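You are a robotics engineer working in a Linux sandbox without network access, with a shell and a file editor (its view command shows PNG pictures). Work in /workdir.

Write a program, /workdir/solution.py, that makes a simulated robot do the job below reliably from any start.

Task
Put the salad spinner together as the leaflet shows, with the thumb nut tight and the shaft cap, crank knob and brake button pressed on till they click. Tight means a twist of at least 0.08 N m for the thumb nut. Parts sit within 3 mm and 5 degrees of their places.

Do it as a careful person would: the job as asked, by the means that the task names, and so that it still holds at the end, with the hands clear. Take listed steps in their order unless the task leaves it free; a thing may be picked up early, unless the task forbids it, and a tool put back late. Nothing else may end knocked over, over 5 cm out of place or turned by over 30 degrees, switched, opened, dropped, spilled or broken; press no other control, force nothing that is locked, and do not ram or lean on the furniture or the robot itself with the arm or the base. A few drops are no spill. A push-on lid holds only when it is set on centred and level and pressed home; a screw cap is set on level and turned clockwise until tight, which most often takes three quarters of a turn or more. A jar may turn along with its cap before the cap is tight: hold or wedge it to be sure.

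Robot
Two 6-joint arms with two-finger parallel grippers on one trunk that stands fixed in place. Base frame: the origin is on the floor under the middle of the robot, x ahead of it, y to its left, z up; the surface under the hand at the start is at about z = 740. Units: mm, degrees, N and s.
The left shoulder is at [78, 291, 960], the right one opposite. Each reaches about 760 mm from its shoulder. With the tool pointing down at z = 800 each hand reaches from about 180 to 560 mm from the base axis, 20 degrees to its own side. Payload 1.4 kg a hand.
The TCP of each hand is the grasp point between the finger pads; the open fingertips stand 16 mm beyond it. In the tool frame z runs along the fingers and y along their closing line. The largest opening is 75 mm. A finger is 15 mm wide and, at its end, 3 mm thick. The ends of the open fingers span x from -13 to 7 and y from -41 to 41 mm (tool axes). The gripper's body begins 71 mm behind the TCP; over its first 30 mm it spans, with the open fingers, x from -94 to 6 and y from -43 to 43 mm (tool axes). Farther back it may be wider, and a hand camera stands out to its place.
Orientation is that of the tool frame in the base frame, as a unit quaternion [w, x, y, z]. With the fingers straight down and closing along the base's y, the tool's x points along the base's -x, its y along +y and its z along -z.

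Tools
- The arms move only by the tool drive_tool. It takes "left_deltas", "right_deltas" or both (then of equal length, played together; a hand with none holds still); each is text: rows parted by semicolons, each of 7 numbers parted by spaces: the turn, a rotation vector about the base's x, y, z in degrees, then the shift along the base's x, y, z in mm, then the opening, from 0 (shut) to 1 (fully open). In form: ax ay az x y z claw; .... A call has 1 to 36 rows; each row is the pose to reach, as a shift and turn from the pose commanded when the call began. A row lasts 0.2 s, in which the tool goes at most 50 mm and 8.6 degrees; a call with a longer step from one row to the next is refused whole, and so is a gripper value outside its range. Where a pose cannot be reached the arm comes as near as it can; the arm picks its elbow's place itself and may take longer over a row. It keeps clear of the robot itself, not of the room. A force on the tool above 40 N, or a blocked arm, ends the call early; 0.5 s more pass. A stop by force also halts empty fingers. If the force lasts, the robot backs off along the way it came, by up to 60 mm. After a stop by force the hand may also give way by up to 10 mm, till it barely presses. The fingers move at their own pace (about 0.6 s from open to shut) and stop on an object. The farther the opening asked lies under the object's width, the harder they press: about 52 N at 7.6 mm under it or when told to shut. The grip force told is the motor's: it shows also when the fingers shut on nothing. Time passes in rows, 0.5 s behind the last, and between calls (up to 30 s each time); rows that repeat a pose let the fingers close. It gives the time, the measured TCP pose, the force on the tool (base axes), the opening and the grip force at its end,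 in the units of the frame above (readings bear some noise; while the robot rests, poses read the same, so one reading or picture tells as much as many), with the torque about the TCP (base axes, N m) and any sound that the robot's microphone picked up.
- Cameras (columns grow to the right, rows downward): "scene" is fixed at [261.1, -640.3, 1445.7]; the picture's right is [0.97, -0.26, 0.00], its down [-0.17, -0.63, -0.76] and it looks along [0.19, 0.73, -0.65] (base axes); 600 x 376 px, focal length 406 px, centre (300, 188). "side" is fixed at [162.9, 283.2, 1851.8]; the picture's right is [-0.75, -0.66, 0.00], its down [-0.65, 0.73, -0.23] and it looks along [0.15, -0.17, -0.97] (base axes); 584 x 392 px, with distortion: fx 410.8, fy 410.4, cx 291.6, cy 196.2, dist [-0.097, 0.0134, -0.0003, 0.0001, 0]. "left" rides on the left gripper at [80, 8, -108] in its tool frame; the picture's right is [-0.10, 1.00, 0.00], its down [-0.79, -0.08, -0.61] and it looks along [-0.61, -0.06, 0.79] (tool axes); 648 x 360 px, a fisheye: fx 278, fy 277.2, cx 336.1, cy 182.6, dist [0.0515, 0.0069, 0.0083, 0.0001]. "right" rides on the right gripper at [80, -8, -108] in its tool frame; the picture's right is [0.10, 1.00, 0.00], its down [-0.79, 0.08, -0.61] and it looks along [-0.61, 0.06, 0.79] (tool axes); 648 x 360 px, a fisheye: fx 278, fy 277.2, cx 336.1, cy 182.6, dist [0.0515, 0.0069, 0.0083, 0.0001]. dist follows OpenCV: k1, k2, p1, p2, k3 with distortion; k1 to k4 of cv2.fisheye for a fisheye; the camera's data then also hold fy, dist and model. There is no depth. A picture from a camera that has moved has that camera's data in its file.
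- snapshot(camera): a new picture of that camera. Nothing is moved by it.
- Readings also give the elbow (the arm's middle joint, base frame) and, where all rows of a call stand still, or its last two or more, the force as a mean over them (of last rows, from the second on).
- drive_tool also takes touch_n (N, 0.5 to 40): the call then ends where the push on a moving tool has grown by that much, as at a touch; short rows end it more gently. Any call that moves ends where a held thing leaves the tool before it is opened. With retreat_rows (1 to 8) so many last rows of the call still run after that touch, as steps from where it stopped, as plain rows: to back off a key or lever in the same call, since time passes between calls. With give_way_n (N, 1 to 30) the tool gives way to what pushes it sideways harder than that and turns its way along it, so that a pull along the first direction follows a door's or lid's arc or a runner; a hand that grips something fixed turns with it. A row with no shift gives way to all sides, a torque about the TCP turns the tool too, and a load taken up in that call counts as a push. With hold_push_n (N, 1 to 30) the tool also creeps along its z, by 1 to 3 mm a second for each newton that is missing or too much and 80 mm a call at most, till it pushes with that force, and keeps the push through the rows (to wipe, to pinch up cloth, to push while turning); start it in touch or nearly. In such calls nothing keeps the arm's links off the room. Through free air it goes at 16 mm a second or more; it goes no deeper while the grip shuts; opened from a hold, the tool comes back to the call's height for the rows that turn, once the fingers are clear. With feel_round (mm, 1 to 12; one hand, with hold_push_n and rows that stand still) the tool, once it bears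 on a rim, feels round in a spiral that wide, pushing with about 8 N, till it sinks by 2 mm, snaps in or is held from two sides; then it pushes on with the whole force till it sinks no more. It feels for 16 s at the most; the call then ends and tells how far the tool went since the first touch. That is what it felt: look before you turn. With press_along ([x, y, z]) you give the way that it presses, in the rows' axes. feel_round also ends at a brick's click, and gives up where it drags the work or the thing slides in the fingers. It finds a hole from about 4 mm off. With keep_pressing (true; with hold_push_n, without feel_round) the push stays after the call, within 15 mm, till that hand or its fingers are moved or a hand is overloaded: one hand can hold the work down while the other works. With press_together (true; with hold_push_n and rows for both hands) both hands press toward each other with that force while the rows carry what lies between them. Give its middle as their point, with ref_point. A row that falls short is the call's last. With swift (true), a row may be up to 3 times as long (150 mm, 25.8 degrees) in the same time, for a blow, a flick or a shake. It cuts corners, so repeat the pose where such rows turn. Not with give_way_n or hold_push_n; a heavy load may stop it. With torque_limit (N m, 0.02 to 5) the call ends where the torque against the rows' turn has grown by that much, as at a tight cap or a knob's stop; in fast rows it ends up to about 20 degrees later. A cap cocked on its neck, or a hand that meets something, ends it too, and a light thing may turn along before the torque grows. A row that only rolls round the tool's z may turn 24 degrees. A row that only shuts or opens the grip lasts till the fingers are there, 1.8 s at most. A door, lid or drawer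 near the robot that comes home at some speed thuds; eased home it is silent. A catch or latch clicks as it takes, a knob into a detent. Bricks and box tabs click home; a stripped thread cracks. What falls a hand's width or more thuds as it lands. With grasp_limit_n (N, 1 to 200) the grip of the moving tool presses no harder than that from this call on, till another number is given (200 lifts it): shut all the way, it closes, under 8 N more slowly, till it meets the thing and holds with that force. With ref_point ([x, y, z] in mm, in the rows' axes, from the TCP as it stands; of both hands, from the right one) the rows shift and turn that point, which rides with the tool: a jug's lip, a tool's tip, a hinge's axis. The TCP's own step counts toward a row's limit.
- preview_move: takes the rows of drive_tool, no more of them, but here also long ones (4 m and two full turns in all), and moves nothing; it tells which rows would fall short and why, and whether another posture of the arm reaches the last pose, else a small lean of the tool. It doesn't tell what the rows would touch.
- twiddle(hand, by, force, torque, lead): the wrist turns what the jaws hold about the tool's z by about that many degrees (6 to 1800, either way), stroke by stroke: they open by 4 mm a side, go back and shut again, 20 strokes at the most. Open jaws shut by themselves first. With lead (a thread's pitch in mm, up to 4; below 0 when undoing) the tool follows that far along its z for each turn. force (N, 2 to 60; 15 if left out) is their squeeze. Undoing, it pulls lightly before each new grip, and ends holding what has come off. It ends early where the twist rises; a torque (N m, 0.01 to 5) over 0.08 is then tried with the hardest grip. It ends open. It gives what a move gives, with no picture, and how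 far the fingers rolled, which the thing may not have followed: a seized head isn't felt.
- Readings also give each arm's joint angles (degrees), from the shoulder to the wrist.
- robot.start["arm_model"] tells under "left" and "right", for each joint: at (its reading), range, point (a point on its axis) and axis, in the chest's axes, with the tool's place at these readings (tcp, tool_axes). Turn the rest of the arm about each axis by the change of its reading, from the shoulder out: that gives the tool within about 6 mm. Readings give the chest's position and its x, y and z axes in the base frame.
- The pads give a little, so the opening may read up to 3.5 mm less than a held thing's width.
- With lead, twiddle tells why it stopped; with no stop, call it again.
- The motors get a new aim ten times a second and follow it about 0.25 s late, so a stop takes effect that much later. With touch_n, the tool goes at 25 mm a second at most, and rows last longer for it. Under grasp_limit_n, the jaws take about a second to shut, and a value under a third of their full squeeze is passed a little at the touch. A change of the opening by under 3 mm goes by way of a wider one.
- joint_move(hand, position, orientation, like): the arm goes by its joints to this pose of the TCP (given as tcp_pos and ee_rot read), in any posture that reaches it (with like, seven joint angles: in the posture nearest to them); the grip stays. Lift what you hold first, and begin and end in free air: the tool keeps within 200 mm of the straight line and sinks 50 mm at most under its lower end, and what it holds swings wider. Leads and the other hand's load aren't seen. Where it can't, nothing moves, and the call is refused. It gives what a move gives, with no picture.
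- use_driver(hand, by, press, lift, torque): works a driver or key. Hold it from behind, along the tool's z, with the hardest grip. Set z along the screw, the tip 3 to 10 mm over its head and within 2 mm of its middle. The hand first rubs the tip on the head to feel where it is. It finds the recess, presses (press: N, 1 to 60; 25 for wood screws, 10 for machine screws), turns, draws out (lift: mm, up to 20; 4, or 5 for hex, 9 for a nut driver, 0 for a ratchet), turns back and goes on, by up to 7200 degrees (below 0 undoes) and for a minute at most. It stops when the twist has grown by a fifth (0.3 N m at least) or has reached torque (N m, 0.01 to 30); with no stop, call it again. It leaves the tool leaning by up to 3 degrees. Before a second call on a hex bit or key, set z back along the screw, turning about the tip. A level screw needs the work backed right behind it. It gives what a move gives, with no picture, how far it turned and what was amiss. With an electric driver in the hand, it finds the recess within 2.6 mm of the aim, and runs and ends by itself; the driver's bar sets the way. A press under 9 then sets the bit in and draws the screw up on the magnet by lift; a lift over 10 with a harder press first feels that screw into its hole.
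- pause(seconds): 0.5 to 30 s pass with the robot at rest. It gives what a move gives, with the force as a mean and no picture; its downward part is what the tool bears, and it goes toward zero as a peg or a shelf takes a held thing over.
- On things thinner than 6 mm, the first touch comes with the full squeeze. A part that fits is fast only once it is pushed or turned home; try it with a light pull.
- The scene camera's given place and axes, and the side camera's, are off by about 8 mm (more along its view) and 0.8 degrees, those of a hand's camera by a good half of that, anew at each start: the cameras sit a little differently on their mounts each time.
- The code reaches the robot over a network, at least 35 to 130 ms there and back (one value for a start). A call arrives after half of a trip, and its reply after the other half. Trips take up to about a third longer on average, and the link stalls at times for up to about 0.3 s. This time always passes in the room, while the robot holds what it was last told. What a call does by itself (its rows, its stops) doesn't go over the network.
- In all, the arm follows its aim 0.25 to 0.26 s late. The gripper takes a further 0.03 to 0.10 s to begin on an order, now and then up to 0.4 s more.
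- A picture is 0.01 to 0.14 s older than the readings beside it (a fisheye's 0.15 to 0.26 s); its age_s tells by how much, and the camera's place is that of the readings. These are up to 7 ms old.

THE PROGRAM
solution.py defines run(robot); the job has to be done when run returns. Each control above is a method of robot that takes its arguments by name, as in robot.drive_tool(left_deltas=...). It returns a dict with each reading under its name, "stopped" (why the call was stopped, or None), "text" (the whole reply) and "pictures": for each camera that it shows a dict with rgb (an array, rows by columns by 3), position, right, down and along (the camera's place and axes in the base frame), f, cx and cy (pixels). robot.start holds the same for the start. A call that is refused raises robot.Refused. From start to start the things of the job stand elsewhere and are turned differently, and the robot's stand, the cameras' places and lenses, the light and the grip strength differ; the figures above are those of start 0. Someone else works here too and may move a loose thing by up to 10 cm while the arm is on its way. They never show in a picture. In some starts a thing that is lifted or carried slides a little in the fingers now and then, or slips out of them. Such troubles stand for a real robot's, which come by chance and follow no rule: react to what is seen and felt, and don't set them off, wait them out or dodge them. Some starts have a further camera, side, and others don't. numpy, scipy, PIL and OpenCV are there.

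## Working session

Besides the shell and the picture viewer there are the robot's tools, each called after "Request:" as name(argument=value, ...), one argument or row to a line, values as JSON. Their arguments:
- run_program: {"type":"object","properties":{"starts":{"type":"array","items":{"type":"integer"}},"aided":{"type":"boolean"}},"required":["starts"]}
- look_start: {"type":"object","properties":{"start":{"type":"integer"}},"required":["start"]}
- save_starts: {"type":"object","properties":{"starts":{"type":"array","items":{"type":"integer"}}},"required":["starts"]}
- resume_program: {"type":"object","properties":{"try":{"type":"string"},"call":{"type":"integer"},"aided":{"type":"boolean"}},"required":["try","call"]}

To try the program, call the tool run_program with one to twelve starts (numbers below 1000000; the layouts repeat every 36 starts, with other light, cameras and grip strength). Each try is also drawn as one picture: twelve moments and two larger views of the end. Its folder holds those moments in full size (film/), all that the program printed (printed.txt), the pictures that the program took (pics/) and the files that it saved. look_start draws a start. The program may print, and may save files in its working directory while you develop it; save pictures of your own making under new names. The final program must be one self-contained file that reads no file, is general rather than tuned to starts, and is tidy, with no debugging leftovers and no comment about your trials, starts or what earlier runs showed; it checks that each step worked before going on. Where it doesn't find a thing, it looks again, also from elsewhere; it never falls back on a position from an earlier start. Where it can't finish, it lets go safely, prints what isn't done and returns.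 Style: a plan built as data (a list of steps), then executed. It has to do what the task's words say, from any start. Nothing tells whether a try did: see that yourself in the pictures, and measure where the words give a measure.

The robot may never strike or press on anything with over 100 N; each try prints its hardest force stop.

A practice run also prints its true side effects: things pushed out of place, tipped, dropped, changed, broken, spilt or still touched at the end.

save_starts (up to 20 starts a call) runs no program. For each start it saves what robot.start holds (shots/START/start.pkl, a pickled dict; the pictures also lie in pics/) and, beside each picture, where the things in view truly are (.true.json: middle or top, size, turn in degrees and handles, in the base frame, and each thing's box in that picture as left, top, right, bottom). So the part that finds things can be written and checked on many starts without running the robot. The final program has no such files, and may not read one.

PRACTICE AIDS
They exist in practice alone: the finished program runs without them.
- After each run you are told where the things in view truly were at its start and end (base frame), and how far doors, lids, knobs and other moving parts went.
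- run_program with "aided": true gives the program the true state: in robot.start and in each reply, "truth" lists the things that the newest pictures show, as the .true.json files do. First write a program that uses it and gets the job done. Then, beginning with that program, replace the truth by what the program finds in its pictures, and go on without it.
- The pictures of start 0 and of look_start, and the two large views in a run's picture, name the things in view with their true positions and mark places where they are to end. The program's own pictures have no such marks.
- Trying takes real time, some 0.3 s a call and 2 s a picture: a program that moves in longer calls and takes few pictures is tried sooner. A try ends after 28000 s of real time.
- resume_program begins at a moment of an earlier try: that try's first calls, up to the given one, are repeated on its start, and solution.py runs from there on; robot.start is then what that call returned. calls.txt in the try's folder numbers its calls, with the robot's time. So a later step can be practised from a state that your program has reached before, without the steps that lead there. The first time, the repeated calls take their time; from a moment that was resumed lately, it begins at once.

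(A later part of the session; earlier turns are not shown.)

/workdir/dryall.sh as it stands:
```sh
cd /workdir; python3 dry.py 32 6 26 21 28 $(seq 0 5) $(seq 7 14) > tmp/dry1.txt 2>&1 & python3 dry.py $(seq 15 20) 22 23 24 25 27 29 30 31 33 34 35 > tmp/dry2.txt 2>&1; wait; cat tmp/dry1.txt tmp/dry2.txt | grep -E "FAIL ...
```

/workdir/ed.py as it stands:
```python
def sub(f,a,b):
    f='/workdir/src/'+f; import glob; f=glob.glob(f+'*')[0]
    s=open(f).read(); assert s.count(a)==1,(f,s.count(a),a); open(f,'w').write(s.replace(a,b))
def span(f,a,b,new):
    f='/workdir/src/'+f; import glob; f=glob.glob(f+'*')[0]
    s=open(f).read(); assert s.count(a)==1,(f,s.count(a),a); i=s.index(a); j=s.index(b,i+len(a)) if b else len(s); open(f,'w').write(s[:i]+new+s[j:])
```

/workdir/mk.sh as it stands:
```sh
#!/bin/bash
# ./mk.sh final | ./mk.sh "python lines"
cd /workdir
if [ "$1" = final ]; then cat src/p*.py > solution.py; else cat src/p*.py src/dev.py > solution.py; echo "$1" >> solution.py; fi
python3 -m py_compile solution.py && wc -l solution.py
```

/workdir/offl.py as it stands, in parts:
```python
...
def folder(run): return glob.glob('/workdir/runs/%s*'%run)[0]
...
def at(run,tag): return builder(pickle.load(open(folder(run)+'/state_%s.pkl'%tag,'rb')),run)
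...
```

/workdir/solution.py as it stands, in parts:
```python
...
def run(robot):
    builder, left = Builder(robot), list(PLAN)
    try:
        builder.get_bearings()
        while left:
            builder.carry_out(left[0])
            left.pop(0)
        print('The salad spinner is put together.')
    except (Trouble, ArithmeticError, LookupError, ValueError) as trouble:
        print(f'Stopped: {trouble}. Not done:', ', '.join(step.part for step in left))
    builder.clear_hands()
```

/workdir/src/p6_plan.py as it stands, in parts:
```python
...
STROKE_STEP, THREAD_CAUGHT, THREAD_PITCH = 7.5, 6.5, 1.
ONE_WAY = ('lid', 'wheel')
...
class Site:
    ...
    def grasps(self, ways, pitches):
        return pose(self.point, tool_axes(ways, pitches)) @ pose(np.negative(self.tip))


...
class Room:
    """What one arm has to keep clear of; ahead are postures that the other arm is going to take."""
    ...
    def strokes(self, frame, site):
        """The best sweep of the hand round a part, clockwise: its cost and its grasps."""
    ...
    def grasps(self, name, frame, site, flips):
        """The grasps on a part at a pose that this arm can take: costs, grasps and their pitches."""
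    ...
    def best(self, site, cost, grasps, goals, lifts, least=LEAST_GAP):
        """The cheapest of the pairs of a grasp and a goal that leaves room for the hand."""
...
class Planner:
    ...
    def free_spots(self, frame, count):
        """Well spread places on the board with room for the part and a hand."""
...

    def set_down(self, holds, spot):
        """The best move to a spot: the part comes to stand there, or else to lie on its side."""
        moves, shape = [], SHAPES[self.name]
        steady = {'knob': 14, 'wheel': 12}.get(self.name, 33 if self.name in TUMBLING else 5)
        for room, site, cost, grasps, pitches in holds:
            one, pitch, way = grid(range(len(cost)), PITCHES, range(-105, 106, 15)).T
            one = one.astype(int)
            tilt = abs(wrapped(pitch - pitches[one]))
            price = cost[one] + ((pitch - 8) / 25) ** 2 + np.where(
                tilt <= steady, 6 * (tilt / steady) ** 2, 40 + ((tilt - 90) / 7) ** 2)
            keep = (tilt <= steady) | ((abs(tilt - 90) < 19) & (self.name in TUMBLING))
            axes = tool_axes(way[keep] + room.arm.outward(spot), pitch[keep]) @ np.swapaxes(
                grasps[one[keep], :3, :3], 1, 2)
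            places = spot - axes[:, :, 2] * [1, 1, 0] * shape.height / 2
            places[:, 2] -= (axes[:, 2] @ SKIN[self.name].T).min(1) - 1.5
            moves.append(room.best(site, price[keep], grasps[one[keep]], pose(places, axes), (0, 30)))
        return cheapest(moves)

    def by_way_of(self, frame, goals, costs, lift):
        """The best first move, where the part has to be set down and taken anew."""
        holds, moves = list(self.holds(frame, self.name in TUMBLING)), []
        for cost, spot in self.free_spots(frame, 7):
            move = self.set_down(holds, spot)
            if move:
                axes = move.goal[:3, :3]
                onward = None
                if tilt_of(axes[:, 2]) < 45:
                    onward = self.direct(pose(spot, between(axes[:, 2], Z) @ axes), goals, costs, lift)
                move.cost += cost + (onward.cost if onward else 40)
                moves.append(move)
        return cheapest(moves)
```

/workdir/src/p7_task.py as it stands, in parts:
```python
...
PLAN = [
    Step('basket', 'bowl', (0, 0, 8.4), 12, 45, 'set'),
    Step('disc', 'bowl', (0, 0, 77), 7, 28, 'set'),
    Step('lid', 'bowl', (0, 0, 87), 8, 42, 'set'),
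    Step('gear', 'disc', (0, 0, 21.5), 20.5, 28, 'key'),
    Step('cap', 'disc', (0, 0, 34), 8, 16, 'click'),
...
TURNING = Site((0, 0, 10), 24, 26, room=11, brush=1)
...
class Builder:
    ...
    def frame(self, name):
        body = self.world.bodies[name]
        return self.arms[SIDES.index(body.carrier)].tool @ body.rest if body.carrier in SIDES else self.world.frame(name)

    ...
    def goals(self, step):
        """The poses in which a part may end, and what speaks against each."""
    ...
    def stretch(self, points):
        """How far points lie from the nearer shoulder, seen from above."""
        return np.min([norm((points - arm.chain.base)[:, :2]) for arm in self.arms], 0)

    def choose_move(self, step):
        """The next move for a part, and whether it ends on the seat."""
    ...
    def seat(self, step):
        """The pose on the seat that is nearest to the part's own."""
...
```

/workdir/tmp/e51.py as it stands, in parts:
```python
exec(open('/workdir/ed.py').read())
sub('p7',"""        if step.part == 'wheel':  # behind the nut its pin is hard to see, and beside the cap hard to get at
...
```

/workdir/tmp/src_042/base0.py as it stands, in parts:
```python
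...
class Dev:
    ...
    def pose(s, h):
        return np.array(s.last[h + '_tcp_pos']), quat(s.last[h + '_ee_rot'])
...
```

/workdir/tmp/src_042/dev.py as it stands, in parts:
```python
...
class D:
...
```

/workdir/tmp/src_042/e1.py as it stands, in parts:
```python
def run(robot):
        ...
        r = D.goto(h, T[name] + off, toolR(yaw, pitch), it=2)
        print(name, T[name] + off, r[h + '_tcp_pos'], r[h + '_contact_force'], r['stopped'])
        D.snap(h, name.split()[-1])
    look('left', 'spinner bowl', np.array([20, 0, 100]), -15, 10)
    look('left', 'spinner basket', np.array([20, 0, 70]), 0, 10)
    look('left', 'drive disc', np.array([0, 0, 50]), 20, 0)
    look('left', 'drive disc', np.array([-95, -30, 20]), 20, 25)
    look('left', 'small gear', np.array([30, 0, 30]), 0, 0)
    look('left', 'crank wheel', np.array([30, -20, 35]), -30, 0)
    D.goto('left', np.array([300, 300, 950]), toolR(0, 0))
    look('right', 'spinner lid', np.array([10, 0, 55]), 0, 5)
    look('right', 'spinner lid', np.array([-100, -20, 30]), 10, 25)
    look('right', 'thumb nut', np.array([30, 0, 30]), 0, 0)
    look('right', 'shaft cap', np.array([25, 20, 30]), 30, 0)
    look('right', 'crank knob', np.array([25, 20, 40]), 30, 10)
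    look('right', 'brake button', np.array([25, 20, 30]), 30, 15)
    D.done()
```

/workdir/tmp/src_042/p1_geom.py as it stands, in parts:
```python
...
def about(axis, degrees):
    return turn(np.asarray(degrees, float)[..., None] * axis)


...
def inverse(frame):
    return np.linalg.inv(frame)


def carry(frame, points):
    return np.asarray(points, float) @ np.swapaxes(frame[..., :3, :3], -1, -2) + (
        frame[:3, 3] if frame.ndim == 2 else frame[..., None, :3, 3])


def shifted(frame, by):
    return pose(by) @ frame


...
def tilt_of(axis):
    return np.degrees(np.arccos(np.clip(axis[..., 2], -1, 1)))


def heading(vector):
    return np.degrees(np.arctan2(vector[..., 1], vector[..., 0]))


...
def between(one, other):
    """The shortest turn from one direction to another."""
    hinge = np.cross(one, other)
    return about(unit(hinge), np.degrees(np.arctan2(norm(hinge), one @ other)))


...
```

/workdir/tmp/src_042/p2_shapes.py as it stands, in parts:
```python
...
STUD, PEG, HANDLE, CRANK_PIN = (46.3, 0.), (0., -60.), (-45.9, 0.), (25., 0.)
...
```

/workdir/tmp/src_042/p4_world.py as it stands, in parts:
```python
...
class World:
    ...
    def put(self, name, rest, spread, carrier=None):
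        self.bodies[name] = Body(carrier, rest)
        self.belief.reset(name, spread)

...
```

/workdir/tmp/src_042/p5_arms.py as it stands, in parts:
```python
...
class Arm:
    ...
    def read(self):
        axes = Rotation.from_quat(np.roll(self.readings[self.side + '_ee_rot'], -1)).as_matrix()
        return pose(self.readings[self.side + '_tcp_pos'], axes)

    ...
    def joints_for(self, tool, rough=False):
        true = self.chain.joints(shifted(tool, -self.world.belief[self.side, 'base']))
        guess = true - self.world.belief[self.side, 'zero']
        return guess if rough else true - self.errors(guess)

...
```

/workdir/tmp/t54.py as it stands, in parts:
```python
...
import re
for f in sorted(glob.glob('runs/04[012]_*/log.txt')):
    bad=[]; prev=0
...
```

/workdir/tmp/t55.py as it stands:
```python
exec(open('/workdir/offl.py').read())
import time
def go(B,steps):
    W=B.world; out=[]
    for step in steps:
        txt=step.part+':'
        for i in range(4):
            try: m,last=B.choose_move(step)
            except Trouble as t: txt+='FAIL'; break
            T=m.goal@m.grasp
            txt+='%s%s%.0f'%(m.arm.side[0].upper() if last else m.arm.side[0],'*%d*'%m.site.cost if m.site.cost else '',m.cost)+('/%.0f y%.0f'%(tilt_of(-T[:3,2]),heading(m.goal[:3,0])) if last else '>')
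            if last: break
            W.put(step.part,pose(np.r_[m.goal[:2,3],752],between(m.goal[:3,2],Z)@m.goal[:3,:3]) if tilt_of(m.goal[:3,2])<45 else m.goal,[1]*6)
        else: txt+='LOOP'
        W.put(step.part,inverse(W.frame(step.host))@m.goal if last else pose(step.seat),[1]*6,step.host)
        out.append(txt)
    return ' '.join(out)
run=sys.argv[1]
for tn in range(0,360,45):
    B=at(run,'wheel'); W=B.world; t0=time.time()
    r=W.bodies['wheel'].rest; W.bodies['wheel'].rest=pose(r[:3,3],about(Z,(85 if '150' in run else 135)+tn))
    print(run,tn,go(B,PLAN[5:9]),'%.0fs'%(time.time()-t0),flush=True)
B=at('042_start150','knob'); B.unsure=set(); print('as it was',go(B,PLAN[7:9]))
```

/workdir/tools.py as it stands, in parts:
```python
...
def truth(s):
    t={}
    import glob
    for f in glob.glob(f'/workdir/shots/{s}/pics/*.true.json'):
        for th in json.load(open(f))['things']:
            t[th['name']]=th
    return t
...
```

```bash
cd /workdir; cat > tmp/e52.py <<'EOF'
exec(open('/workdir/ed.py').read())
sub('p6',"""    def set_down(self, holds, spot):
        \"\"\"The best move to a spot: the part comes to stand there, or else to lie on its side.\"\"\"""","""    def set_down(self, holds, spot, facing=0 * X):
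        \"\"\"The best move to a spot: the part comes to stand there, facing as asked if it can, or to lie on its side.\"\"\"""")
sub('p6',"""            moves.append(room.best(site, price[keep], grasps[one[keep]], pose(places, axes), (0, 30)))""","""            price = price[keep] + 3 * (facing - axes[:, :, 0]) @ facing
            moves.append(room.best(site, price, grasps[one[keep]], pose(places, axes), (0, 30)))""")
sub('p6',"""        for cost, spot in self.free_spots(frame, 7):
            move = self.set_down(holds, spot)
""","""        facings = [0 * X] + [goals[costs.argmin(), :3, 0]] * (self.name in ONE_WAY)
        for (cost, spot), facing in product(self.free_spots(frame, 7), facings):
            move = self.set_down(holds, spot, facing)
""")
EOF
python3 tmp/e52.py; ./mk.sh final; (timeout 500 python3 tmp/t55.py 042_start150 > tmp/a.txt 2>&1 &  timeout 500 python3 tmp/t55.py 042_start284 > tmp/b.txt 2>&1; wait); cat tmp/a.txt tmp/b.txt; cp tmp/dry1.txt tmp/dry1_old.txt; cp tmp/dry2.txt tmp/dry2_old.txt; timeout 450 bash dryall.sh | cut -c1-200
```

```text
2306 solution.py
042_start150 0 wheel:R19/47 y-174 nut:R6/51 y21 knob:R4/47 y43 button:R3/37 y-24 3s
042_start150 45 wheel:R8/51 y-159 nut:R6/51 y21 knob:R4/47 y58 button:R3/37 y-24 3s
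042_start150 90 wheel:R10/51 y-144 nut:R6/51 y21 knob:R4/47 y58 button:R3/37 y-24 3s
042_start150 135 wheel:R16/47 y-159 nut:R6/51 y21 knob:R4/47 y58 button:R3/37 y-24 3s
042_start150 180 wheel:R8/51 y-144 nut:R6/51 y21 knob:R4/47 y58 button:R3/37 y-24 3s
042_start150 225 wheel:R14/47 y-129 nut:R6/51 y36 knob:R4/47 y73 button:R3/37 y-24 2s
042_start150 270 wheel:r14>R8/51 y-159 nut:R6/51 y21 knob:R4/47 y58 button:R3/37 y-24 8s
042_start150 315 wheel:r15>R9/51 y-144 nut:R6/51 y21 knob:R4/47 y58 button:R3/37 y-24 8s
as it was knob:R*18*29/51 y-34 button:R3/37 y-12
042_start284 0 wheel:R9/51 y-166 nut:R7/51 y-1 knob:R5/47 y81 button:L3/37 y-16 3s
042_start284 45 wheel:L13/51 y179 nut:R7/51 y-1 knob:R5/47 y81 button:L3/37 y-16 3s
042_start284 90 wheel:R15/51 y-166 nut:R7/51 y-1 knob:R5/47 y81 button:L3/37 y-16 3s
042_start284 135 wheel:R11/51 y-136 nut:R7/51 y-1 knob:R5/47 y96 button:L3/37 y-16 3s
042_start284 180 wheel:r14>R9/51 y-166 nut:R7/51 y-1 knob:R5/47 y81 button:L3/37 y-16 10s
042_start284 225 wheel:r15>R9/51 y-166 nut:R7/51 y-1 knob:R5/47 y81 button:L3/37 y-16 11s
042_start284 270 wheel:r15>R9/51 y-166 nut:R7/51 y-1 knob:R5/47 y81 button:L3/37 y-16 9s
042_start284 315 wheel:L15/51 y179 nut:R7/51 y-1 knob:R5/47 y81 button:L3/37 y-16 2s
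as it was knob:R*18*29/51 y-34 button:R3/37 y-12
32 bowl [642.  62.] basket:L3/42 disc:L5/42 lid:R*4*35/51(st669) gear:L6/42 cap:L4/42 wheel:L16/51 nut:r*14*31>L7/51(45/51) knob:R8/51 button:R16/42
26 bowl [642. 112.] basket:L2/37 disc:L4/37 lid:r22>L11/47(st597) gear:L7/42 cap:L6/42 wheel:r10>L4/37 nut:R14/51(105/51) knob:L3/42 button:L5/31
21 bowl [592. 112.] basket:L1/31 disc:L3/31 lid:r17>L7/42(st540) gear:L5/31 cap:L2/31 wheel:L6/31 nut:R5/42(135/51) knob:R7/47 button:L2/24
28 bowl [592.  12.] basket:L2/37 disc:L5/37 lid:R16/51(st600) gear:R6/42 cap:L4/37 wheel:R6/37 nut:l10>R3/37(105/51) knob:R3/37 button:l90>l9>L3/31
 1 bowl [542. 112.] basket:L0/16 disc:L2/24 lid:R*14*23/42(st471) gear:L4/24 cap:L3/37 wheel:L4/16 nut:L3/37(180/16) knob:L1/24 button:r6>L2/24
 2 bowl [492.  12.] basket:L0/16 disc:L2/24 lid:R5/31(st512) gear:L4/24 cap:R3/24 wheel:L4/31 nut:r84>r10>R2/24(135/31) knob:R1/16 button:L8/8
 3 bowl [492.  12.] basket:L0/16 disc:L2/24 lid:R5/31(st512) gear:r46>R4/24 cap:L3/24 wheel:L12/42 nut:R2/24(135/31) knob:R3/16 button:L2/8
 7 bowl [492.  12.] basket:L0/16 disc:L2/24 lid:R5/24(st476) gear:L4/24 cap:R2/24 wheel:R3/24 nut:r11>L1/16(180/16) knob:R2/24 button:R4/37
 9 bowl [492.  12.] basket:L0/16 disc:L2/24 lid:R4/24(st476) gear:R4/24 cap:r*14*18>R2/24 wheel:L8/31 nut:L2/31(180/16) knob:R1/24 button:L2/24
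11 bowl [542. 112.] basket:L0/16 disc:L2/24 lid:R14/42(st562) gear:L4/24 cap:r*14*37>L2/24 wheel:L14/42 nut:L3/31(120/51) knob:R6/47 button:L2/16
12 bowl [442. 112.] basket:L0/8 disc:L2/8 lid:L3/24(st431) gear:L4/8 cap:R3/31 wheel:L4/8 nut:r*14*24>L1/8(195/8) knob:L3/47 button:L2/0
13 bowl [442.  12.] basket:L0/8 disc:L2/8 lid:R2/16(st434) gear:l*14*104>l13>L3/16 cap:R1/16 wheel:R5/16 nut:R3/16(195/8) knob:L2/24 button:L4/37
16 bowl [492. 112.] basket:L0/8 disc:L2/8 lid:L6/47(st474) gear:L4/16 cap:l*14*18>L1/16 wheel:R4/31 nut:L4/16(180/16) knob:R2/24 button:L2/8
19 bowl [492. -38.] basket:L1/24 disc:L2/24 lid:R6/24(st491) gear:R4/16 cap:R1/16 wheel:R3/16 nut:R2/16(150/24) knob:R1/16 button:r8>R3/31
20 bowl [542.  12.] basket:L1/31 disc:L3/31 lid:R9/42(st556) gear:R4/31 cap:R14/37 wheel:R6/31 nut:r92>r15>R2/31(120/47) knob:R1/24 button:L3/24
22 bowl [442. 162.] basket:L0/8 disc:L2/8 lid:L3/16(st418) gear:l*14*32>L4/16 cap:R3/37 wheel:L6/0 nut:L1/8(195/0) knob:L2/31 button:l*14*53>L2/16
25 bowl [492.  12.] basket:L0/16 disc:L4/24 lid:R5/31(st512) gear:R11/51 cap:l86>l10>L2/24 wheel:R11/31 nut:L2/31(135/31) knob:R1/16 button:L2/8
30 bowl [442. -38.] basket:L0/16 disc:L3/16 lid:R2/16(st468) gear:R3/8 cap:r*14*24>R1/8 wheel:R2/16 nut:R1/16(195/8) knob:L4/37 button:R2/0
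31 bowl [542.  12.] basket:L1/31 disc:L3/31 lid:R7/37(st515) gear:L5/31 cap:L2/31 wheel:R8/31 nut:r*14*39>L2/24(135/37) knob:R4/37 button:R5/42
33 bowl [492.  12.] basket:L0/16 disc:L3/24 lid:R5/31(st512) gear:l13>R4/24 cap:L2/24 wheel:R5/24 nut:R12/10(135/31) knob:L3/42 button:R4/16
```

```bash
cd /workdir; cat > tmp/t56.py <<'EOF'
exec(open('/workdir/offl.py').read())
import time,re
for rn in sys.argv[1:]:
    B=at(rn,'lid'); W=B.world; out=[]
    print(rn,'was',[l[l.index('move'):].strip()[:150] for l in open(folder(rn)+'/log.txt') if 'move lid' in l][-1])
    for step in PLAN[2:9]:
        txt=step.part+':'
        if step.part not in W.bodies: continue
        if step.part=='wheel': r=W.bodies['wheel'].rest; W.bodies['wheel'].rest=at(rn,'nut').world.frame('wheel')*0+pose(r[:3,3],about(Z,D.truth.get('crank wheel',{}).get('yaw',0)))
        for i in range(4):
            try: m,last=B.choose_move(step)
            except Trouble as t: txt+='FAIL'; break
            T=m.goal@m.grasp
            txt+='%s%s%.0f'%(m.arm.side[0].upper() if last else m.arm.side[0],'*%d*'%m.site.cost if m.site.cost else '',m.cost)+('/%.0f y%.0f'%(tilt_of(-T[:3,2]),heading(m.goal[:3,0])) if last else '>')
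            if last: break
            W.put(step.part,pose(np.r_[m.goal[:2,3],752],between(m.goal[:3,2],Z)@m.goal[:3,:3]) if tilt_of(m.goal[:3,2])<45 else m.goal,[1]*6)
        else: txt+='LOOP'
        W.put(step.part,inverse(W.frame(step.host))@m.goal if last else pose(step.seat),[1]*6,step.host)
        if step.part=='lid': txt+='(st%.0f, hover elbow %.0f)'%(B.stretch(carry(W.frame('lid'),[[*STUD,0]]))[0],m.arm.joints_for(shifted(T,42*Z))[2])
        if step.part=='nut':
            c,sw,a=min(((*Room(arm,without=['nut']).strokes(B.seat(step),TURNING),arm) for arm in B.arms),key=lambda o:o[0])
            txt+='(%s)'%('NONE' if sw is None else '%d/%.0f'%((len(sw)-1)*STROKE_STEP,tilt_of(-sw[0,:3,2])))
        out.append(txt)
    print('   ',' '.join(out),flush=True)
EOF
(timeout 500 python3 tmp/t56.py 042_start284 041_start248 042_start150 040_start78 > tmp/a.txt 2>&1 &  timeout 500 python3 tmp/t56.py 042_start170 041_start134 042_start165 042_start172 > tmp/b.txt 2>&1; wait); cat tmp/a.txt tmp/b.txt
```

```text
042_start284 was move lid right last cost 31.44 site (-45.9, -20, 21) pick [  5.  48.  97. -15.  63. -20.] pitch 51 goal [639.  57. 839.] [ 38.  61.  49.  16. 100.  13
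    lid:L13/51 y-128(st623, hover elbow 45) gear:FAIL cap:R10/50 y-32 wheel:R25/42 y-121 nut:R5/51 y-46(NONE) knob:R3/42 y141 button:L4/37 y-61
041_start248 was move lid right last cost 31.40 site (-45.9, -20, 21) pick [  5.  48.  97. -15.  62. -20.] pitch 51 goal [637.  56. 839.] [ 39.  61.  50.  16. 100.  13
    lid:R*4*32/51 y-68(st661, hover elbow 43) gear:L7/47 y-46 cap:L5/47 y-31 wheel:r15>R8/51 y-166 nut:R7/51 y-1(45/51) knob:R5/47 y81 button:L3/37 y-16
042_start150 was move lid right last cost 20.15 site (-45.9, 0.0, 20) pick [ -1.  49.  95. -17.  79. -11.] pitch 51 goal [639.   8. 839.] [ 35.  59.  53.  15. 100.   7
    lid:R20/51 y-68(st653, hover elbow 46) gear:R8/47 y14 cap:L6/47 y-16 wheel:r15>R8/51 y-166 nut:R6/51 y29(60/51) knob:R4/42 y-24 button:R3/37 y-16
040_start78 was move lid right last cost 20.18 site (-45.9, 0.0, 20) pick [ -1.  50.  95. -17.  79. -11.] pitch 51 goal [640.   9. 839.] [ 35.  59.  53.  15. 100.   7
    lid:R20/51 y-68(st654, hover elbow 46) gear:R8/47 y14 cap:L6/47 y-16 wheel:r15>R8/51 y-166 nut:R6/51 y29(60/51) knob:R4/42 y-24 button:R3/37 y-16
042_start170 was move lid left last cost 18.81 site (-45.9, -20, 21) pick [ 41.  82.  28.  26. 122.  29.] pitch 52 goal [637. 111. 839.] [  7.  58.  54.  27.  56. -33.
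    lid:L11/51 y-128(st596, hover elbow 59) gear:FAIL cap:L5/42 y-31 wheel:r50>L10/37 y164 nut:L2/37 y14(30/37) knob:L2/31 y51 button:L3/31 y44
041_start134 was move lid left last cost 18.83 site (-45.9, -20, 21) pick [ 41.  82.  28.  26. 122.  28.] pitch 52 goal [637. 111. 839.] [  7.  58.  54.  27.  56. -33.
    lid:L*4*19/51 y-143(st582, hover elbow 46) gear:L6/37 y-46 cap:L4/42 y-46 wheel:R17/51 y119 nut:R11/47 y-1(105/51) knob:L3/42 y6 button:L2/31 y-1
042_start165 was move lid right last cost 23.98 site (-45.9, 0.0, 20) pick [ 12.  55.  74.  40.  42. -79.] pitch 47 goal [590. 112. 839.] [40. 60. 48. 21. 80. -7.] pit
    lid:r17>L8/42 y-128(st558, hover elbow 46) gear:FAIL cap:L5/41 y-1 wheel:R14/42 y-136 nut:R3/42 y-106(NONE) knob:R2/37 y111 button:L2/24 y-106
042_start172 was move lid right last cost 15.42 site (-45.9, 0.0, 20) pick [  5.  68.  47.  76. 125. 105.] pitch 37 goal [590.  16. 839.] [27. 59. 48. 36. 92.  1.] pit
    lid:R9/47 y142(st557, hover elbow 44) gear:l*14*56>r42>r43>r43>LOOP cap:L3/42 y-1 wheel:L10/31 y149 nut:L1/31 y59(37/31) knob:L1/24 y36 button:L4/42 y-16
```

```bash
cd /workdir; cat > tmp/e53.py <<'EOF'
exec(open('/workdir/ed.py').read())
sub('p7',"""', '.join(step.part for step in left))""","""', '.join(f'{step.part} ({step.finish})' for step in left))""")
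EOF
python3 tmp/e53.py; ./mk.sh final; cat > tmp/lint.py <<'EOF'
import ast,re,collections
s=open('/workdir/solution.py').read(); t=ast.parse(s)
words=collections.Counter(re.findall(r'[A-Za-z_][A-Za-z_0-9]*',s))
names=set()
for n in ast.walk(t):
    if isinstance(n,(ast.FunctionDef,ast.ClassDef)): names.add(n.name)
    if isinstance(n,ast.Name) and isinstance(n.ctx,ast.Store): names.add(n.id)
    if isinstance(n,ast.Attribute) and isinstance(n.ctx,ast.Store): names.add(n.attr)
    if isinstance(n,ast.alias): names.add(n.asname or n.name)
print('once:',[n for n in names if words[n]<2])
for f in ast.walk(t):
    if isinstance(f,ast.FunctionDef):
        st={n.id for n in ast.walk(f) if isinstance(n,ast.Name) and isinstance(n.ctx,ast.Store)}|{a.arg for a in f.args.args}
        ld={n.id for n in ast.walk(f) if isinstance(n,ast.Name) and isinstance(n.ctx,ast.Load)}
        if st-ld-{'_','self'}: print('unused in',f.name,st-ld-{'_','self'})
print('long:',[(i+1,len(l)) for i,l in enumerate(s.split('\n')) if len(l)>122])
print('io:',re.findall(r'open\(|pickle|truth|imwrite|imread|np\.load|\.save',s))
EOF
python3 tmp/lint.py; sed -n 1,30p solution.py; grep -n "#" solution.py | cut -c1-170; grep -n "print(" solution.py
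```

```text
2306 solution.py
once: ['__getitem__', '__post_init__']
long: [(853, 125)]
io: []
"""Puts the salad spinner together with two arms and their hand cameras.

The parts are known by their shapes. Their places, and the errors of the arms' readings, are
estimated together from the outlines in the pictures. Units: mm, degrees, N.
"""
import math
import re
from contextlib import suppress
from dataclasses import dataclass, field, replace
from functools import partial
from itertools import combinations, cycle, product

import cv2
import numpy as np
from scipy.spatial import ConvexHull
from scipy.spatial.transform import Rotation

X, Y, Z = np.eye(3)
TABLE_TOP, BOARD_TOP = 740., 752.


class Trouble(Exception):
    """A step did not work out; it may be tried again."""


# ---------------------------------------------------------------- geometry

def norm(v):
    return np.linalg.norm(v, axis=-1)

26:# ---------------------------------------------------------------- geometry
186:# ---------------------------------------------------------------- shapes
374:# The room that each thing takes up. The table and the leaflet behind it go with the board.
389:# ---------------------------------------------------------------- pictures
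480:# ---------------------------------------------------------------- what is believed
700:# ---------------------------------------------------------------- finding things
711:# For the search from above: the height of the part's mark, and (inner radius, outer radius, weight) of rings.
1077:# ---------------------------------------------------------------- the arms
1082:STIFFNESS = np.array([80., 80, 80, 10, 10, 10])  # N m a radian
1083:TRAVEL_PACE, FINE_PACE = 10., 4.5  # degrees a row; faster, the shoulder, the elbow and the wrist overshoot
1084:MOST_BEND = 7.2  # degrees; with a joint much farther from its command, the arm counts as blocked
1275:# ---------------------------------------------------------------- planning
1283:TRUNK = np.array([145., 0, 960])  # its front and its top
1325:BY_THE_NUT = replace(SITES['nut'][0], point=(*STUD, 41.5), force=50, cost=8)  # for the lid with its parts on
1326:# With the very fingertips, to get a small part out of a tight place.
1330:PINCHES['button'].append(replace(SITES['button'][0], point=(0, 0, 7)))  # where it lies on its top
1365:    gap, heel = gaps.min(-1), gaps[..., 3:][..., PALM.corners[:, 0] < -90].min(-1)  # the robot gives the heel more room
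1615:# ---------------------------------------------------------------- the job
1646:ON_PIN = 7  # mm; a part that is down and no farther than this from its seat cannot stand beside its pin
1649:TWISTS = [(6, .2), (9, .25)]  # push and torque limit: to run the nut down, and to tighten it
1678:    # -------- moving and looking
1884:    # -------- taking and setting down
1892:        if step.part == 'wheel':  # behind the nut its pin is hard to see or to reach, and beside the cap hard to get at
1991:    # -------- mounting
2285:                print(f'{step.part}: {trouble}')
2293:                print(f'While clearing the hands: {trouble}')
2303:        print('The salad spinner is put together.')
2305:        print(f'Stopped: {trouble}. Not done:', ', '.join(f'{step.part} ({step.finish})' for step in left))
```

```bash
cd /workdir; sed -n 853p solution.py
cp solution.py tmp/solution_043.py; tail -5 solution.py
```

```text
            low, high = board + [TABLE_FRONT - 5, -600], board + [LEAFLET_FRONT - SHAPES[name].radius * (name in LARGE), 600]
            left.pop(0)
        print('The salad spinner is put together.')
    except (Trouble, ArithmeticError, LookupError, ValueError) as trouble:
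        print(f'Stopped: {trouble}. Not done:', ', '.join(f'{step.part} ({step.finish})' for step in left))
    builder.clear_hands()
```

Request:
run_program(
  starts=[186,206,180,185,187,189,194,197,199,209,210,215],
)

```text
start 186: the program ran to its end; ended at 1284 s after 645 calls; force stops 0; side effects: none; picture: runs/043_start186/film.png
truly, at the start (base frame, mm): spinner basket middle [657.0, 217.0, 790.0], turned -90.0 degrees; drive disc middle [475.0, 319.0, 773.0], turned 81.0 degrees; spinner lid middle [653.0, -332.0, 773.0], turned -76.0 degrees; small gear middle [511.0, 58.0, 758.0], turned -14.0 degrees; crank wheel middle [458.0, -140.0, 764.0], turned 85.0 degrees; shaft cap middle [552.0, 173.0, 760.0], turned 18.0 degrees; thumb nut middle [493.0, -50.0, 760.0], turned -51.0 degrees; crank knob middle [492.0, -212.0, 768.0], turned -153.0 degrees; brake button middle [463.0, 64.0, 759.0], turned 158.0 degrees; green napkin middle [550.0, 683.0, 760.0], its own corners [[571.0, 668.0, 740.0], [533.0, 562.0, 741.0], [596.0, 643.0, 751.0], [532.0, 826.0, 741.0]], 18% lying open
truly, at the end (base frame, mm): spinner basket middle [644.0, 11.0, 798.0], turned -110.0 degrees; drive disc middle [643.0, 12.0, 850.0], turned 19.0 degrees; spinner lid middle [643.0, 12.0, 860.0], turned -72.0 degrees; small gear middle [643.0, 12.0, 856.0], turned 29.0 degrees; crank wheel middle [658.0, -32.0, 863.0], turned 180.0 degrees; shaft cap middle [643.0, 12.0, 871.0], turned 5.0 degrees; thumb nut middle [658.0, -32.0, 880.0], turned -26.0 degrees; crank knob middle [634.0, -32.0, 877.0], turned -114.0 degrees; brake button middle [586.0, -7.0, 857.0], turned 138.0 degrees
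The salad spinner is put together.

start 206: the program ran to its end; ended at 1316 s after 611 calls; force stops 0; side effects: none; picture: runs/043_start206/film.png
truly, at the start (base frame, mm): spinner basket middle [657.0, 317.0, 790.0], turned -90.0 degrees; drive disc middle [519.0, 454.0, 773.0], turned -90.0 degrees; spinner lid middle [637.0, -123.0, 773.0], turned -90.0 degrees; small gear middle [453.0, 270.0, 758.0], turned -18.0 degrees; crank wheel middle [483.0, -225.0, 764.0], turned 67.0 degrees; shaft cap middle [413.0, 172.0, 748.0], turned 86.0 degrees; thumb nut middle [511.0, -347.0, 748.0], turned -113.0 degrees; crank knob middle [406.0, -251.0, 756.0], turned 118.0 degrees; brake button middle [418.0, -137.0, 747.0], turned -74.0 degrees
truly, at the end (base frame, mm): spinner basket middle [643.0, 110.0, 798.0], turned -114.0 degrees; drive disc middle [643.0, 110.0, 850.0], turned -127.0 degrees; spinner lid middle [644.0, 110.0, 860.0], turned -129.0 degrees; small gear middle [643.0, 110.0, 856.0], turned -61.0 degrees; crank wheel middle [616.0, 74.0, 863.0], turned 179.0 degrees; shaft cap middle [643.0, 110.0, 871.0], turned 40.0 degrees; thumb nut middle [616.0, 74.0, 880.0], turned -130.0 degrees; crank knob middle [592.0, 75.0, 877.0], turned 167.0 degrees; brake button middle [597.0, 147.0, 857.0], turned -91.0 degrees
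The salad spinner is put together.

start 180: the program ran to its end; ended at 1039 s after 493 calls; force stops 0; side effects: none; picture: runs/043_start180/film.png
truly, at the start (base frame, mm): spinner basket middle [507.0, 367.0, 790.0], turned -90.0 degrees; drive disc middle [327.0, 518.0, 773.0], turned -177.0 degrees; spinner lid middle [482.0, -200.0, 773.0], turned -83.0 degrees; small gear middle [296.0, 314.0, 758.0], turned 37.0 degrees; crank wheel middle [285.0, 71.0, 764.0], turned 42.0 degrees; shaft cap middle [381.0, -3.0, 760.0], turned 55.0 degrees; thumb nut middle [287.0, -163.0, 760.0], turned 10.0 degrees; crank knob middle [477.0, -69.0, 768.0], turned 129.0 degrees; brake button middle [526.0, -7.0, 759.0], turned -41.0 degrees; spinner bowl middle [492.0, 162.0, 799.0], turned -90.0 degrees; spinner board middle [447.0, 162.0, 759.0], turned -90.0 degrees
truly, at the end (base frame, mm): spinner basket middle [492.0, 161.0, 798.0], turned -113.0 degrees; drive disc middle [491.0, 161.0, 850.0], turned 117.0 degrees; spinner lid middle [491.0, 161.0, 860.0], turned -24.0 degrees; small gear middle [491.0, 161.0, 856.0], turned -10.0 degrees; crank wheel middle [533.0, 142.0, 863.0], turned 68.0 degrees; shaft cap middle [491.0, 161.0, 871.0], turned 87.0 degrees; thumb nut middle [533.0, 142.0, 880.0], turned 9.0 degrees; crank knob middle [542.0, 164.0, 877.0], turned -125.0 degrees; brake button middle [467.0, 106.0, 857.0], turned -73.0 degrees
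The salad spinner is put together.

start 185: the program ran to its end; ended at 1148 s after 531 calls; force stops 0; side effects: none; picture: runs/043_start185/film.png
truly, at the start (base frame, mm): spinner basket middle [457.0, 367.0, 790.0], turned -90.0 degrees; drive disc middle [301.0, 591.0, 773.0], turned 77.0 degrees; spinner lid middle [443.0, -172.0, 773.0], turned -109.0 degrees; small gear middle [260.0, 308.0, 758.0], turned 95.0 degrees; crank wheel middle [246.0, 88.0, 764.0], turned 70.0 degrees; shaft cap middle [418.0, 30.0, 760.0], turned -114.0 degrees; thumb nut middle [244.0, -202.0, 760.0], turned 167.0 degrees; crank knob middle [298.0, -294.0, 756.0], turned 155.0 degrees; brake button middle [336.0, 293.0, 759.0], turned -54.0 degrees; spinner bowl middle [442.0, 162.0, 799.0], turned -90.0 degrees; spinner board middle [397.0, 162.0, 759.0], turned -90.0 degrees
truly, at the end (base frame, mm): spinner basket middle [442.0, 161.0, 798.0], turned -113.0 degrees; drive disc middle [441.0, 162.0, 850.0], turned -25.0 degrees; spinner lid middle [442.0, 161.0, 860.0], turned -102.0 degrees; small gear middle [441.0, 162.0, 856.0], turned -34.0 degrees; crank wheel middle [432.0, 116.0, 863.0], turned 167.0 degrees; shaft cap middle [441.0, 162.0, 871.0], turned -116.0 degrees; thumb nut middle [432.0, 116.0, 880.0], turned -137.0 degrees; crank knob middle [409.0, 122.0, 877.0], turned -126.0 degrees; brake button middle [383.0, 173.0, 857.0], turned -88.0 degrees; green napkin middle [350.0, 833.0, 760.0], its own corners [[371.0, 818.0, 740.0], [333.0, 712.0, 741.0], [396.0, 793.0, 751.0], [332.0, 977.0, 741.0]], 18% lying open
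disc: the disc slipped out
cap: the cap does not lie as it seemed
knob: the knob does not lie as it seemed
The salad spinner is put together.

start 187: the program ran to its end; ended at 1086 s after 500 calls; force stops 0; side effects: none; picture: runs/043_start187/film.png
truly, at the start (base frame, mm): spinner basket middle [507.0, 217.0, 790.0], turned -90.0 degrees; drive disc middle [373.0, 415.0, 773.0], turned 70.0 degrees; spinner lid middle [488.0, -326.0, 773.0], turned 27.0 degrees; small gear middle [398.0, 151.0, 758.0], turned 102.0 degrees; crank wheel middle [374.0, -138.0, 764.0], turned -105.0 degrees; shaft cap middle [342.0, 164.0, 760.0], turned -11.0 degrees; thumb nut middle [260.0, -207.0, 748.0], turned 75.0 degrees; crank knob middle [307.0, -439.0, 756.0], turned 70.0 degrees; brake button middle [368.0, 2.0, 759.0], turned -80.0 degrees; green napkin middle [400.0, 683.0, 760.0], its own corners [[421.0, 668.0, 740.0], [383.0, 562.0, 741.0], [446.0, 643.0, 751.0], [382.0, 827.0, 741.0]], 18% lying open; spinner bowl middle [492.0, 12.0, 799.0], turned -90.0 degrees; spinner board middle [447.0, 12.0, 759.0], turned -90.0 degrees
truly, at the end (base frame, mm): spinner basket middle [493.0, 10.0, 798.0], turned -115.0 degrees; drive disc middle [493.0, 12.0, 853.0], turned 18.0 degrees; spinner lid middle [493.0, 11.0, 860.0], turned 141.0 degrees; small gear middle [493.0, 12.0, 859.0], turned 135.0 degrees; crank wheel middle [458.0, 40.0, 863.0], turned -148.0 degrees; shaft cap middle [493.0, 11.0, 874.0], turned -24.0 degrees; thumb nut middle [458.0, 40.0, 880.0], turned 142.0 degrees; crank knob middle [438.0, 28.0, 877.0], turned -125.0 degrees; brake button middle [531.0, 58.0, 857.0], turned -112.0 degrees; green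 napkin middle [400.0, 683.0, 760.0], its own corners [[421.0, 668.0, 740.0], [383.0, 562.0, 741.0], [446.0, 643.0, 751.0], [382.0, 827.0, 741.0]], 18% lying open
The salad spinner is put together.

start 189: the program ran to its end; ended at 1081 s after 516 calls; force stops 0; side effects: none; picture: runs/043_start189/film.png
truly, at the start (base frame, mm): spinner basket middle [507.0, 217.0, 790.0], turned -90.0 degrees; drive disc middle [438.0, 406.0, 773.0], turned 1.0 degrees; spinner lid middle [478.0, -278.0, 773.0], turned 92.0 degrees; small gear middle [348.0, -17.0, 758.0], turned 123.0 degrees; crank wheel middle [274.0, -140.0, 762.0], turned 97.0 degrees; shaft cap middle [270.0, 79.0, 748.0], turned -159.0 degrees; thumb nut middle [292.0, -228.0, 760.0], turned -132.0 degrees; crank knob middle [365.0, -133.0, 768.0], turned 87.0 degrees; brake button middle [381.0, 208.0, 759.0], turned -114.0 degrees; spinner bowl middle [492.0, 12.0, 799.0], turned -90.0 degrees; spinner board middle [447.0, 12.0, 759.0], turned -90.0 degrees
truly, at the end (base frame, mm): spinner basket middle [492.0, 11.0, 798.0], turned -114.0 degrees; drive disc middle [492.0, 11.0, 850.0], turned -52.0 degrees; spinner lid middle [491.0, 12.0, 860.0], turned 143.0 degrees; small gear middle [492.0, 11.0, 856.0], turned 118.0 degrees; crank wheel middle [455.0, 39.0, 863.0], turned -177.0 degrees; shaft cap middle [492.0, 11.0, 871.0], turned 155.0 degrees; thumb nut middle [455.0, 39.0, 880.0], turned -102.0 degrees; crank knob middle [431.0, 37.0, 877.0], turned 139.0 degrees; brake button middle [527.0, 60.0, 857.0], turned -129.0 degrees; green napkin middle [400.0, 683.0, 760.0], its own corners [[421.0, 668.0, 740.0], [383.0, 562.0, 741.0], [446.0, 643.0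, 751.0], [382.0, 827.0, 741.0]], 18% lying open
lid: the lid slipped out
The salad spinner is put together.

start 194: the program ran to its end; ended at 1180 s after 535 calls; force stops 0; side effects: none; picture: runs/043_start194/film.png
truly, at the start (base frame, mm): spinner basket middle [557.0, 267.0, 790.0], turned -90.0 degrees; drive disc middle [435.0, 486.0, 773.0], turned -54.0 degrees; spinner lid middle [549.0, -143.0, 773.0], turned -3.0 degrees; small gear middle [410.0, 218.0, 758.0], turned -123.0 degrees; crank wheel middle [364.0, -251.0, 764.0], turned 57.0 degrees; shaft cap middle [421.0, 288.0, 760.0], turned 152.0 degrees; thumb nut middle [394.0, -4.0, 760.0], turned -147.0 degrees; crank knob middle [305.0, -118.0, 756.0], turned 51.0 degrees; brake button middle [345.0, 79.0, 759.0], turned 170.0 degrees; spinner bowl middle [542.0, 62.0, 799.0], turned -90.0 degrees; spinner board middle [497.0, 62.0, 759.0], turned -90.0 degrees; green napkin middle [450.0, 733.0, 760.0], its own corners [[471.0, 718.0, 740.0], [433.0, 612.0, 741.0], [496.0, 693.0, 751.0], [432.0, 876.0, 741.0]], 18% lying open
truly, at the end (base frame, mm): spinner basket middle [545.0, 57.0, 798.0], turned -111.0 degrees; drive disc middle [544.0, 57.0, 850.0], turned -105.0 degrees; spinner lid middle [544.0, 57.0, 860.0], turned -67.0 degrees; small gear middle [544.0, 57.0, 856.0], turned -116.0 degrees; crank wheel middle [562.0, 15.0, 863.0], turned -157.0 degrees; shaft cap middle [544.0, 57.0, 871.0], turned 123.0 degrees; thumb nut middle [562.0, 15.0, 880.0], turned -117.0 degrees; crank knob middle [540.0, 6.0, 877.0], turned 109.0 degrees; brake button middle [489.0, 33.0, 857.0], turned -159.0 degrees; green napkin middle [450.0, 733.0,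 760.0], its own corners [[471.0, 718.0, 740.0], [433.0, 612.0, 741.0], [496.0, 693.0, 751.0], [432.0, 876.0, 741.0]], 18% lying open
The salad spinner is put together.

start 197: the program ran to its end; ended at 1171 s after 520 calls; force stops 0; side effects: none; picture: runs/043_start197/film.png
truly, at the start (base frame, mm): spinner basket middle [557.0, 267.0, 790.0], turned -90.0 degrees; drive disc middle [484.0, 478.0, 773.0], turned 67.0 degrees; spinner lid middle [529.0, -274.0, 773.0], turned 108.0 degrees; small gear middle [312.0, 103.0, 746.0], turned 99.0 degrees; crank wheel middle [339.0, -70.0, 764.0], turned 98.0 degrees; shaft cap middle [420.0, 110.0, 760.0], turned 126.0 degrees; thumb nut middle [483.0, -113.0, 760.0], turned -50.0 degrees; crank knob middle [374.0, -331.0, 768.0], turned 102.0 degrees; brake button middle [400.0, 12.0, 759.0], turned -94.0 degrees; green napkin middle [450.0, 733.0, 760.0], its own corners [[471.0, 718.0, 740.0], [433.0, 612.0, 741.0], [496.0, 693.0, 751.0], [432.0, 876.0, 741.0]], 18% lying open; spinner bowl middle [542.0, 62.0, 799.0], turned -90.0 degrees; spinner board middle [497.0, 62.0, 759.0], turned -90.0 degrees
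truly, at the end (base frame, mm): spinner basket middle [544.0, 61.0, 798.0], turned -122.0 degrees; drive disc middle [544.0, 62.0, 850.0], turned 20.0 degrees; spinner lid middle [544.0, 61.0, 860.0], turned 125.0 degrees; small gear middle [544.0, 62.0, 856.0], turned 28.0 degrees; crank wheel middle [519.0, 99.0, 863.0], turned 160.0 degrees; shaft cap middle [544.0, 62.0, 871.0], turned 142.0 degrees; thumb nut middle [518.0, 99.0, 880.0], turned -27.0 degrees; crank knob middle [496.0, 107.0, 877.0], turned 48.0 degrees; brake button middle [594.0, 96.0, 857.0], turned -67.0 degrees; green napkin middle [450.0, 733.0, 760.0], its own corners [[471.0, 718.0, 740.0], [433.0, 612.0, 741.0], [496.0, 693.0, 751.0], [432.0, 876.0, 741.0]], 18% lying open
The salad spinner is put together.

start 199: the program ran to its end; ended at 1187 s after 534 calls; force stops 0; side effects: none; picture: runs/043_start199/film.png
truly, at the start (base frame, mm): spinner basket middle [507.0, 167.0, 790.0], turned -90.0 degrees; drive disc middle [382.0, 373.0, 773.0], turned -5.0 degrees; spinner lid middle [506.0, -319.0, 773.0], turned 17.0 degrees; small gear middle [315.0, 69.0, 758.0], turned -28.0 degrees; crank wheel middle [323.0, -406.0, 764.0], turned 115.0 degrees; shaft cap middle [296.0, 119.0, 760.0], turned 57.0 degrees; thumb nut middle [323.0, -193.0, 760.0], turned -19.0 degrees; crank knob middle [299.0, -488.0, 756.0], turned -33.0 degrees; brake button middle [263.0, 171.0, 747.0], turned 87.0 degrees; spinner bowl middle [492.0, -38.0, 799.0], turned -90.0 degrees; spinner board middle [447.0, -38.0, 759.0], turned -90.0 degrees
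truly, at the end (base frame, mm): spinner basket middle [494.0, -37.0, 798.0], turned -113.0 degrees; drive disc middle [494.0, -36.0, 850.0], turned -85.0 degrees; spinner lid middle [494.0, -37.0, 860.0], turned 139.0 degrees; small gear middle [494.0, -36.0, 856.0], turned -16.0 degrees; crank wheel middle [459.0, -6.0, 863.0], turned -178.0 degrees; shaft cap middle [494.0, -36.0, 871.0], turned 14.0 degrees; thumb nut middle [460.0, -7.0, 880.0], turned 23.0 degrees; crank knob middle [435.0, -7.0, 877.0], turned 41.0 degrees; brake button middle [534.0, 8.0, 857.0], turned -18.0 degrees; green napkin middle [400.0, 633.0, 760.0], its own corners [[421.0, 618.0, 740.0], [383.0, 512.0, 741.0], [446.0, 593.0, 751.0], [382.0, 777.0, 741.0]], 18% lying open
The salad spinner is put together.

start 209: the program ran to its end; ended at 1125 s after 530 calls; force stops 0; side effects: none; picture: runs/043_start209/film.png
truly, at the start (base frame, mm): spinner basket middle [507.0, 267.0, 790.0], turned -90.0 degrees; drive disc middle [328.0, 480.0, 770.0], turned -152.0 degrees; spinner lid middle [487.0, -173.0, 773.0], turned -90.0 degrees; small gear middle [312.0, 306.0, 758.0], turned 98.0 degrees; crank wheel middle [277.0, -21.0, 763.0], turned 18.0 degrees; shaft cap middle [255.0, -88.0, 748.0], turned 4.0 degrees; thumb nut middle [339.0, -120.0, 760.0], turned 57.0 degrees; crank knob middle [350.0, -351.0, 768.0], turned -64.0 degrees; brake button middle [369.0, 22.0, 759.0], turned 28.0 degrees; spinner bowl middle [492.0, 62.0, 799.0], turned -90.0 degrees; spinner board middle [447.0, 62.0, 759.0], turned -90.0 degrees
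truly, at the end (base frame, mm): spinner basket middle [492.0, 62.0, 798.0], turned -118.0 degrees; drive disc middle [492.0, 62.0, 850.0], turned 106.0 degrees; spinner lid middle [492.0, 62.0, 860.0], turned -145.0 degrees; small gear middle [492.0, 62.0, 856.0], turned -13.0 degrees; crank wheel middle [454.0, 36.0, 863.0], turned 152.0 degrees; shaft cap middle [492.0, 62.0, 871.0], turned 49.0 degrees; thumb nut middle [454.0, 36.0, 880.0], turned 81.0 degrees; crank knob middle [433.0, 47.0, 877.0], turned -129.0 degrees; brake button middle [458.0, 111.0, 857.0], turned 55.0 degrees; green napkin middle [400.0, 733.0, 760.0], its own corners [[421.0, 718.0, 740.0], [383.0, 612.0, 741.0], [446.0, 693.0, 751.0], [382.0, 877.0, 741.0]], 18% lying open
lid: the lid does not lie as it seemed
The salad spinner is put together.

start 210: the program ran to its end; ended at 1083 s after 508 calls; force stops 0; side effects: none; picture: runs/043_start210/film.png
truly, at the start (base frame, mm): spinner basket middle [457.0, 167.0, 790.0], turned -90.0 degrees; drive disc middle [319.0, 374.0, 773.0], turned -5.0 degrees; spinner lid middle [437.0, -273.0, 773.0], turned -90.0 degrees; small gear middle [249.0, 134.0, 758.0], turned -171.0 degrees; crank wheel middle [264.0, 36.0, 764.0], turned -75.0 degrees; shaft cap middle [218.0, -136.0, 748.0], turned -176.0 degrees; thumb nut middle [356.0, -458.0, 760.0], turned 41.0 degrees; crank knob middle [245.0, -265.0, 768.0], turned -134.0 degrees; brake button middle [296.0, -261.0, 759.0], turned -13.0 degrees; green napkin middle [349.0, 633.0, 760.0], its own corners [[371.0, 618.0, 740.0], [333.0, 513.0, 741.0], [396.0, 593.0, 751.0], [332.0, 777.0, 741.0]], 18% lying open; spinner bowl middle [442.0, -38.0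, 799.0], turned -90.0 degrees; spinner board middle [397.0, -38.0, 759.0], turned -90.0 degrees; red striped towel middle [605.0, 582.0, 759.0], its own corners [[579.0, 669.0, 753.0], [514.0, 549.0, 741.0], [592.0, 473.0, 742.0], [778.0, 622.0, 742.0]], 31% lying open
truly, at the end (base frame, mm): spinner basket middle [442.0, -40.0, 798.0], turned -116.0 degrees; drive disc middle [442.0, -40.0, 850.0], turned -135.0 degrees; spinner lid middle [442.0, -41.0, 860.0], turned -58.0 degrees; small gear middle [442.0, -40.0, 856.0], turned 158.0 degrees; crank wheel middle [466.0, -80.0, 863.0], turned -155.0 degrees; shaft cap middle [442.0, -40.0, 871.0], turned 72.0 degrees; thumb nut middle [466.0, -80.0, 880.0], turned 95.0 degrees; crank knob middle [444.0, -90.0, 877.0], turned -28.0 degrees; brake button middle [391.0, -73.0, 857.0], turned 55.0 degrees; green napkin middle [349.0, 633.0, 760.0], its own corners [[371.0, 618.0, 740.0], [333.0, 513.0, 741.0], [396.0, 593.0, 751.0], [332.0, 777.0, 741.0]], 18% lying open
cap: the hand does not get to the cap
cap: the hand does not get to the cap
cap: the hand does not get to the cap
The salad spinner is put together.

start 215: the program ran to its end; ended at 1080 s after 498 calls; force stops 0; side effects: none; picture: runs/043_start215/film.png
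truly, at the start (base frame, mm): spinner basket middle [557.0, 317.0, 790.0], turned -90.0 degrees; drive disc middle [419.0, 454.0, 773.0], turned -90.0 degrees; spinner lid middle [537.0, -123.0, 773.0], turned -90.0 degrees; small gear middle [369.0, 254.0, 758.0], turned -8.0 degrees; crank wheel middle [356.0, 44.0, 764.0], turned 71.0 degrees; shaft cap middle [403.0, 191.0, 760.0], turned 158.0 degrees; thumb nut middle [363.0, -152.0, 760.0], turned -81.0 degrees; crank knob middle [496.0, -285.0, 768.0], turned -59.0 degrees; brake button middle [334.0, 309.0, 759.0], turned -24.0 degrees; spinner bowl middle [542.0, 112.0, 799.0], turned -90.0 degrees; spinner board middle [497.0, 112.0, 759.0], turned -90.0 degrees
truly, at the end (base frame, mm): spinner basket middle [544.0, 112.0, 798.0], turned -112.0 degrees; drive disc middle [545.0, 113.0, 850.0], turned -139.0 degrees; spinner lid middle [544.0, 112.0, 860.0], turned -143.0 degrees; small gear middle [544.0, 113.0, 856.0], turned -23.0 degrees; crank wheel middle [508.0, 85.0, 863.0], turned 157.0 degrees; shaft cap middle [545.0, 113.0, 871.0], turned 156.0 degrees; thumb nut middle [508.0, 85.0, 880.0], turned -38.0 degrees; crank knob middle [486.0, 94.0, 877.0], turned -92.0 degrees; brake button middle [508.0, 160.0, 857.0], turned -55.0 degrees; green napkin middle [450.0, 783.0, 760.0], its own corners [[471.0, 768.0, 740.0], [433.0, 662.0, 741.0], [496.0, 743.0, 751.0], [432.0, 926.0, 741.0]], 18% lying open
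The salad spinner is put together.
```

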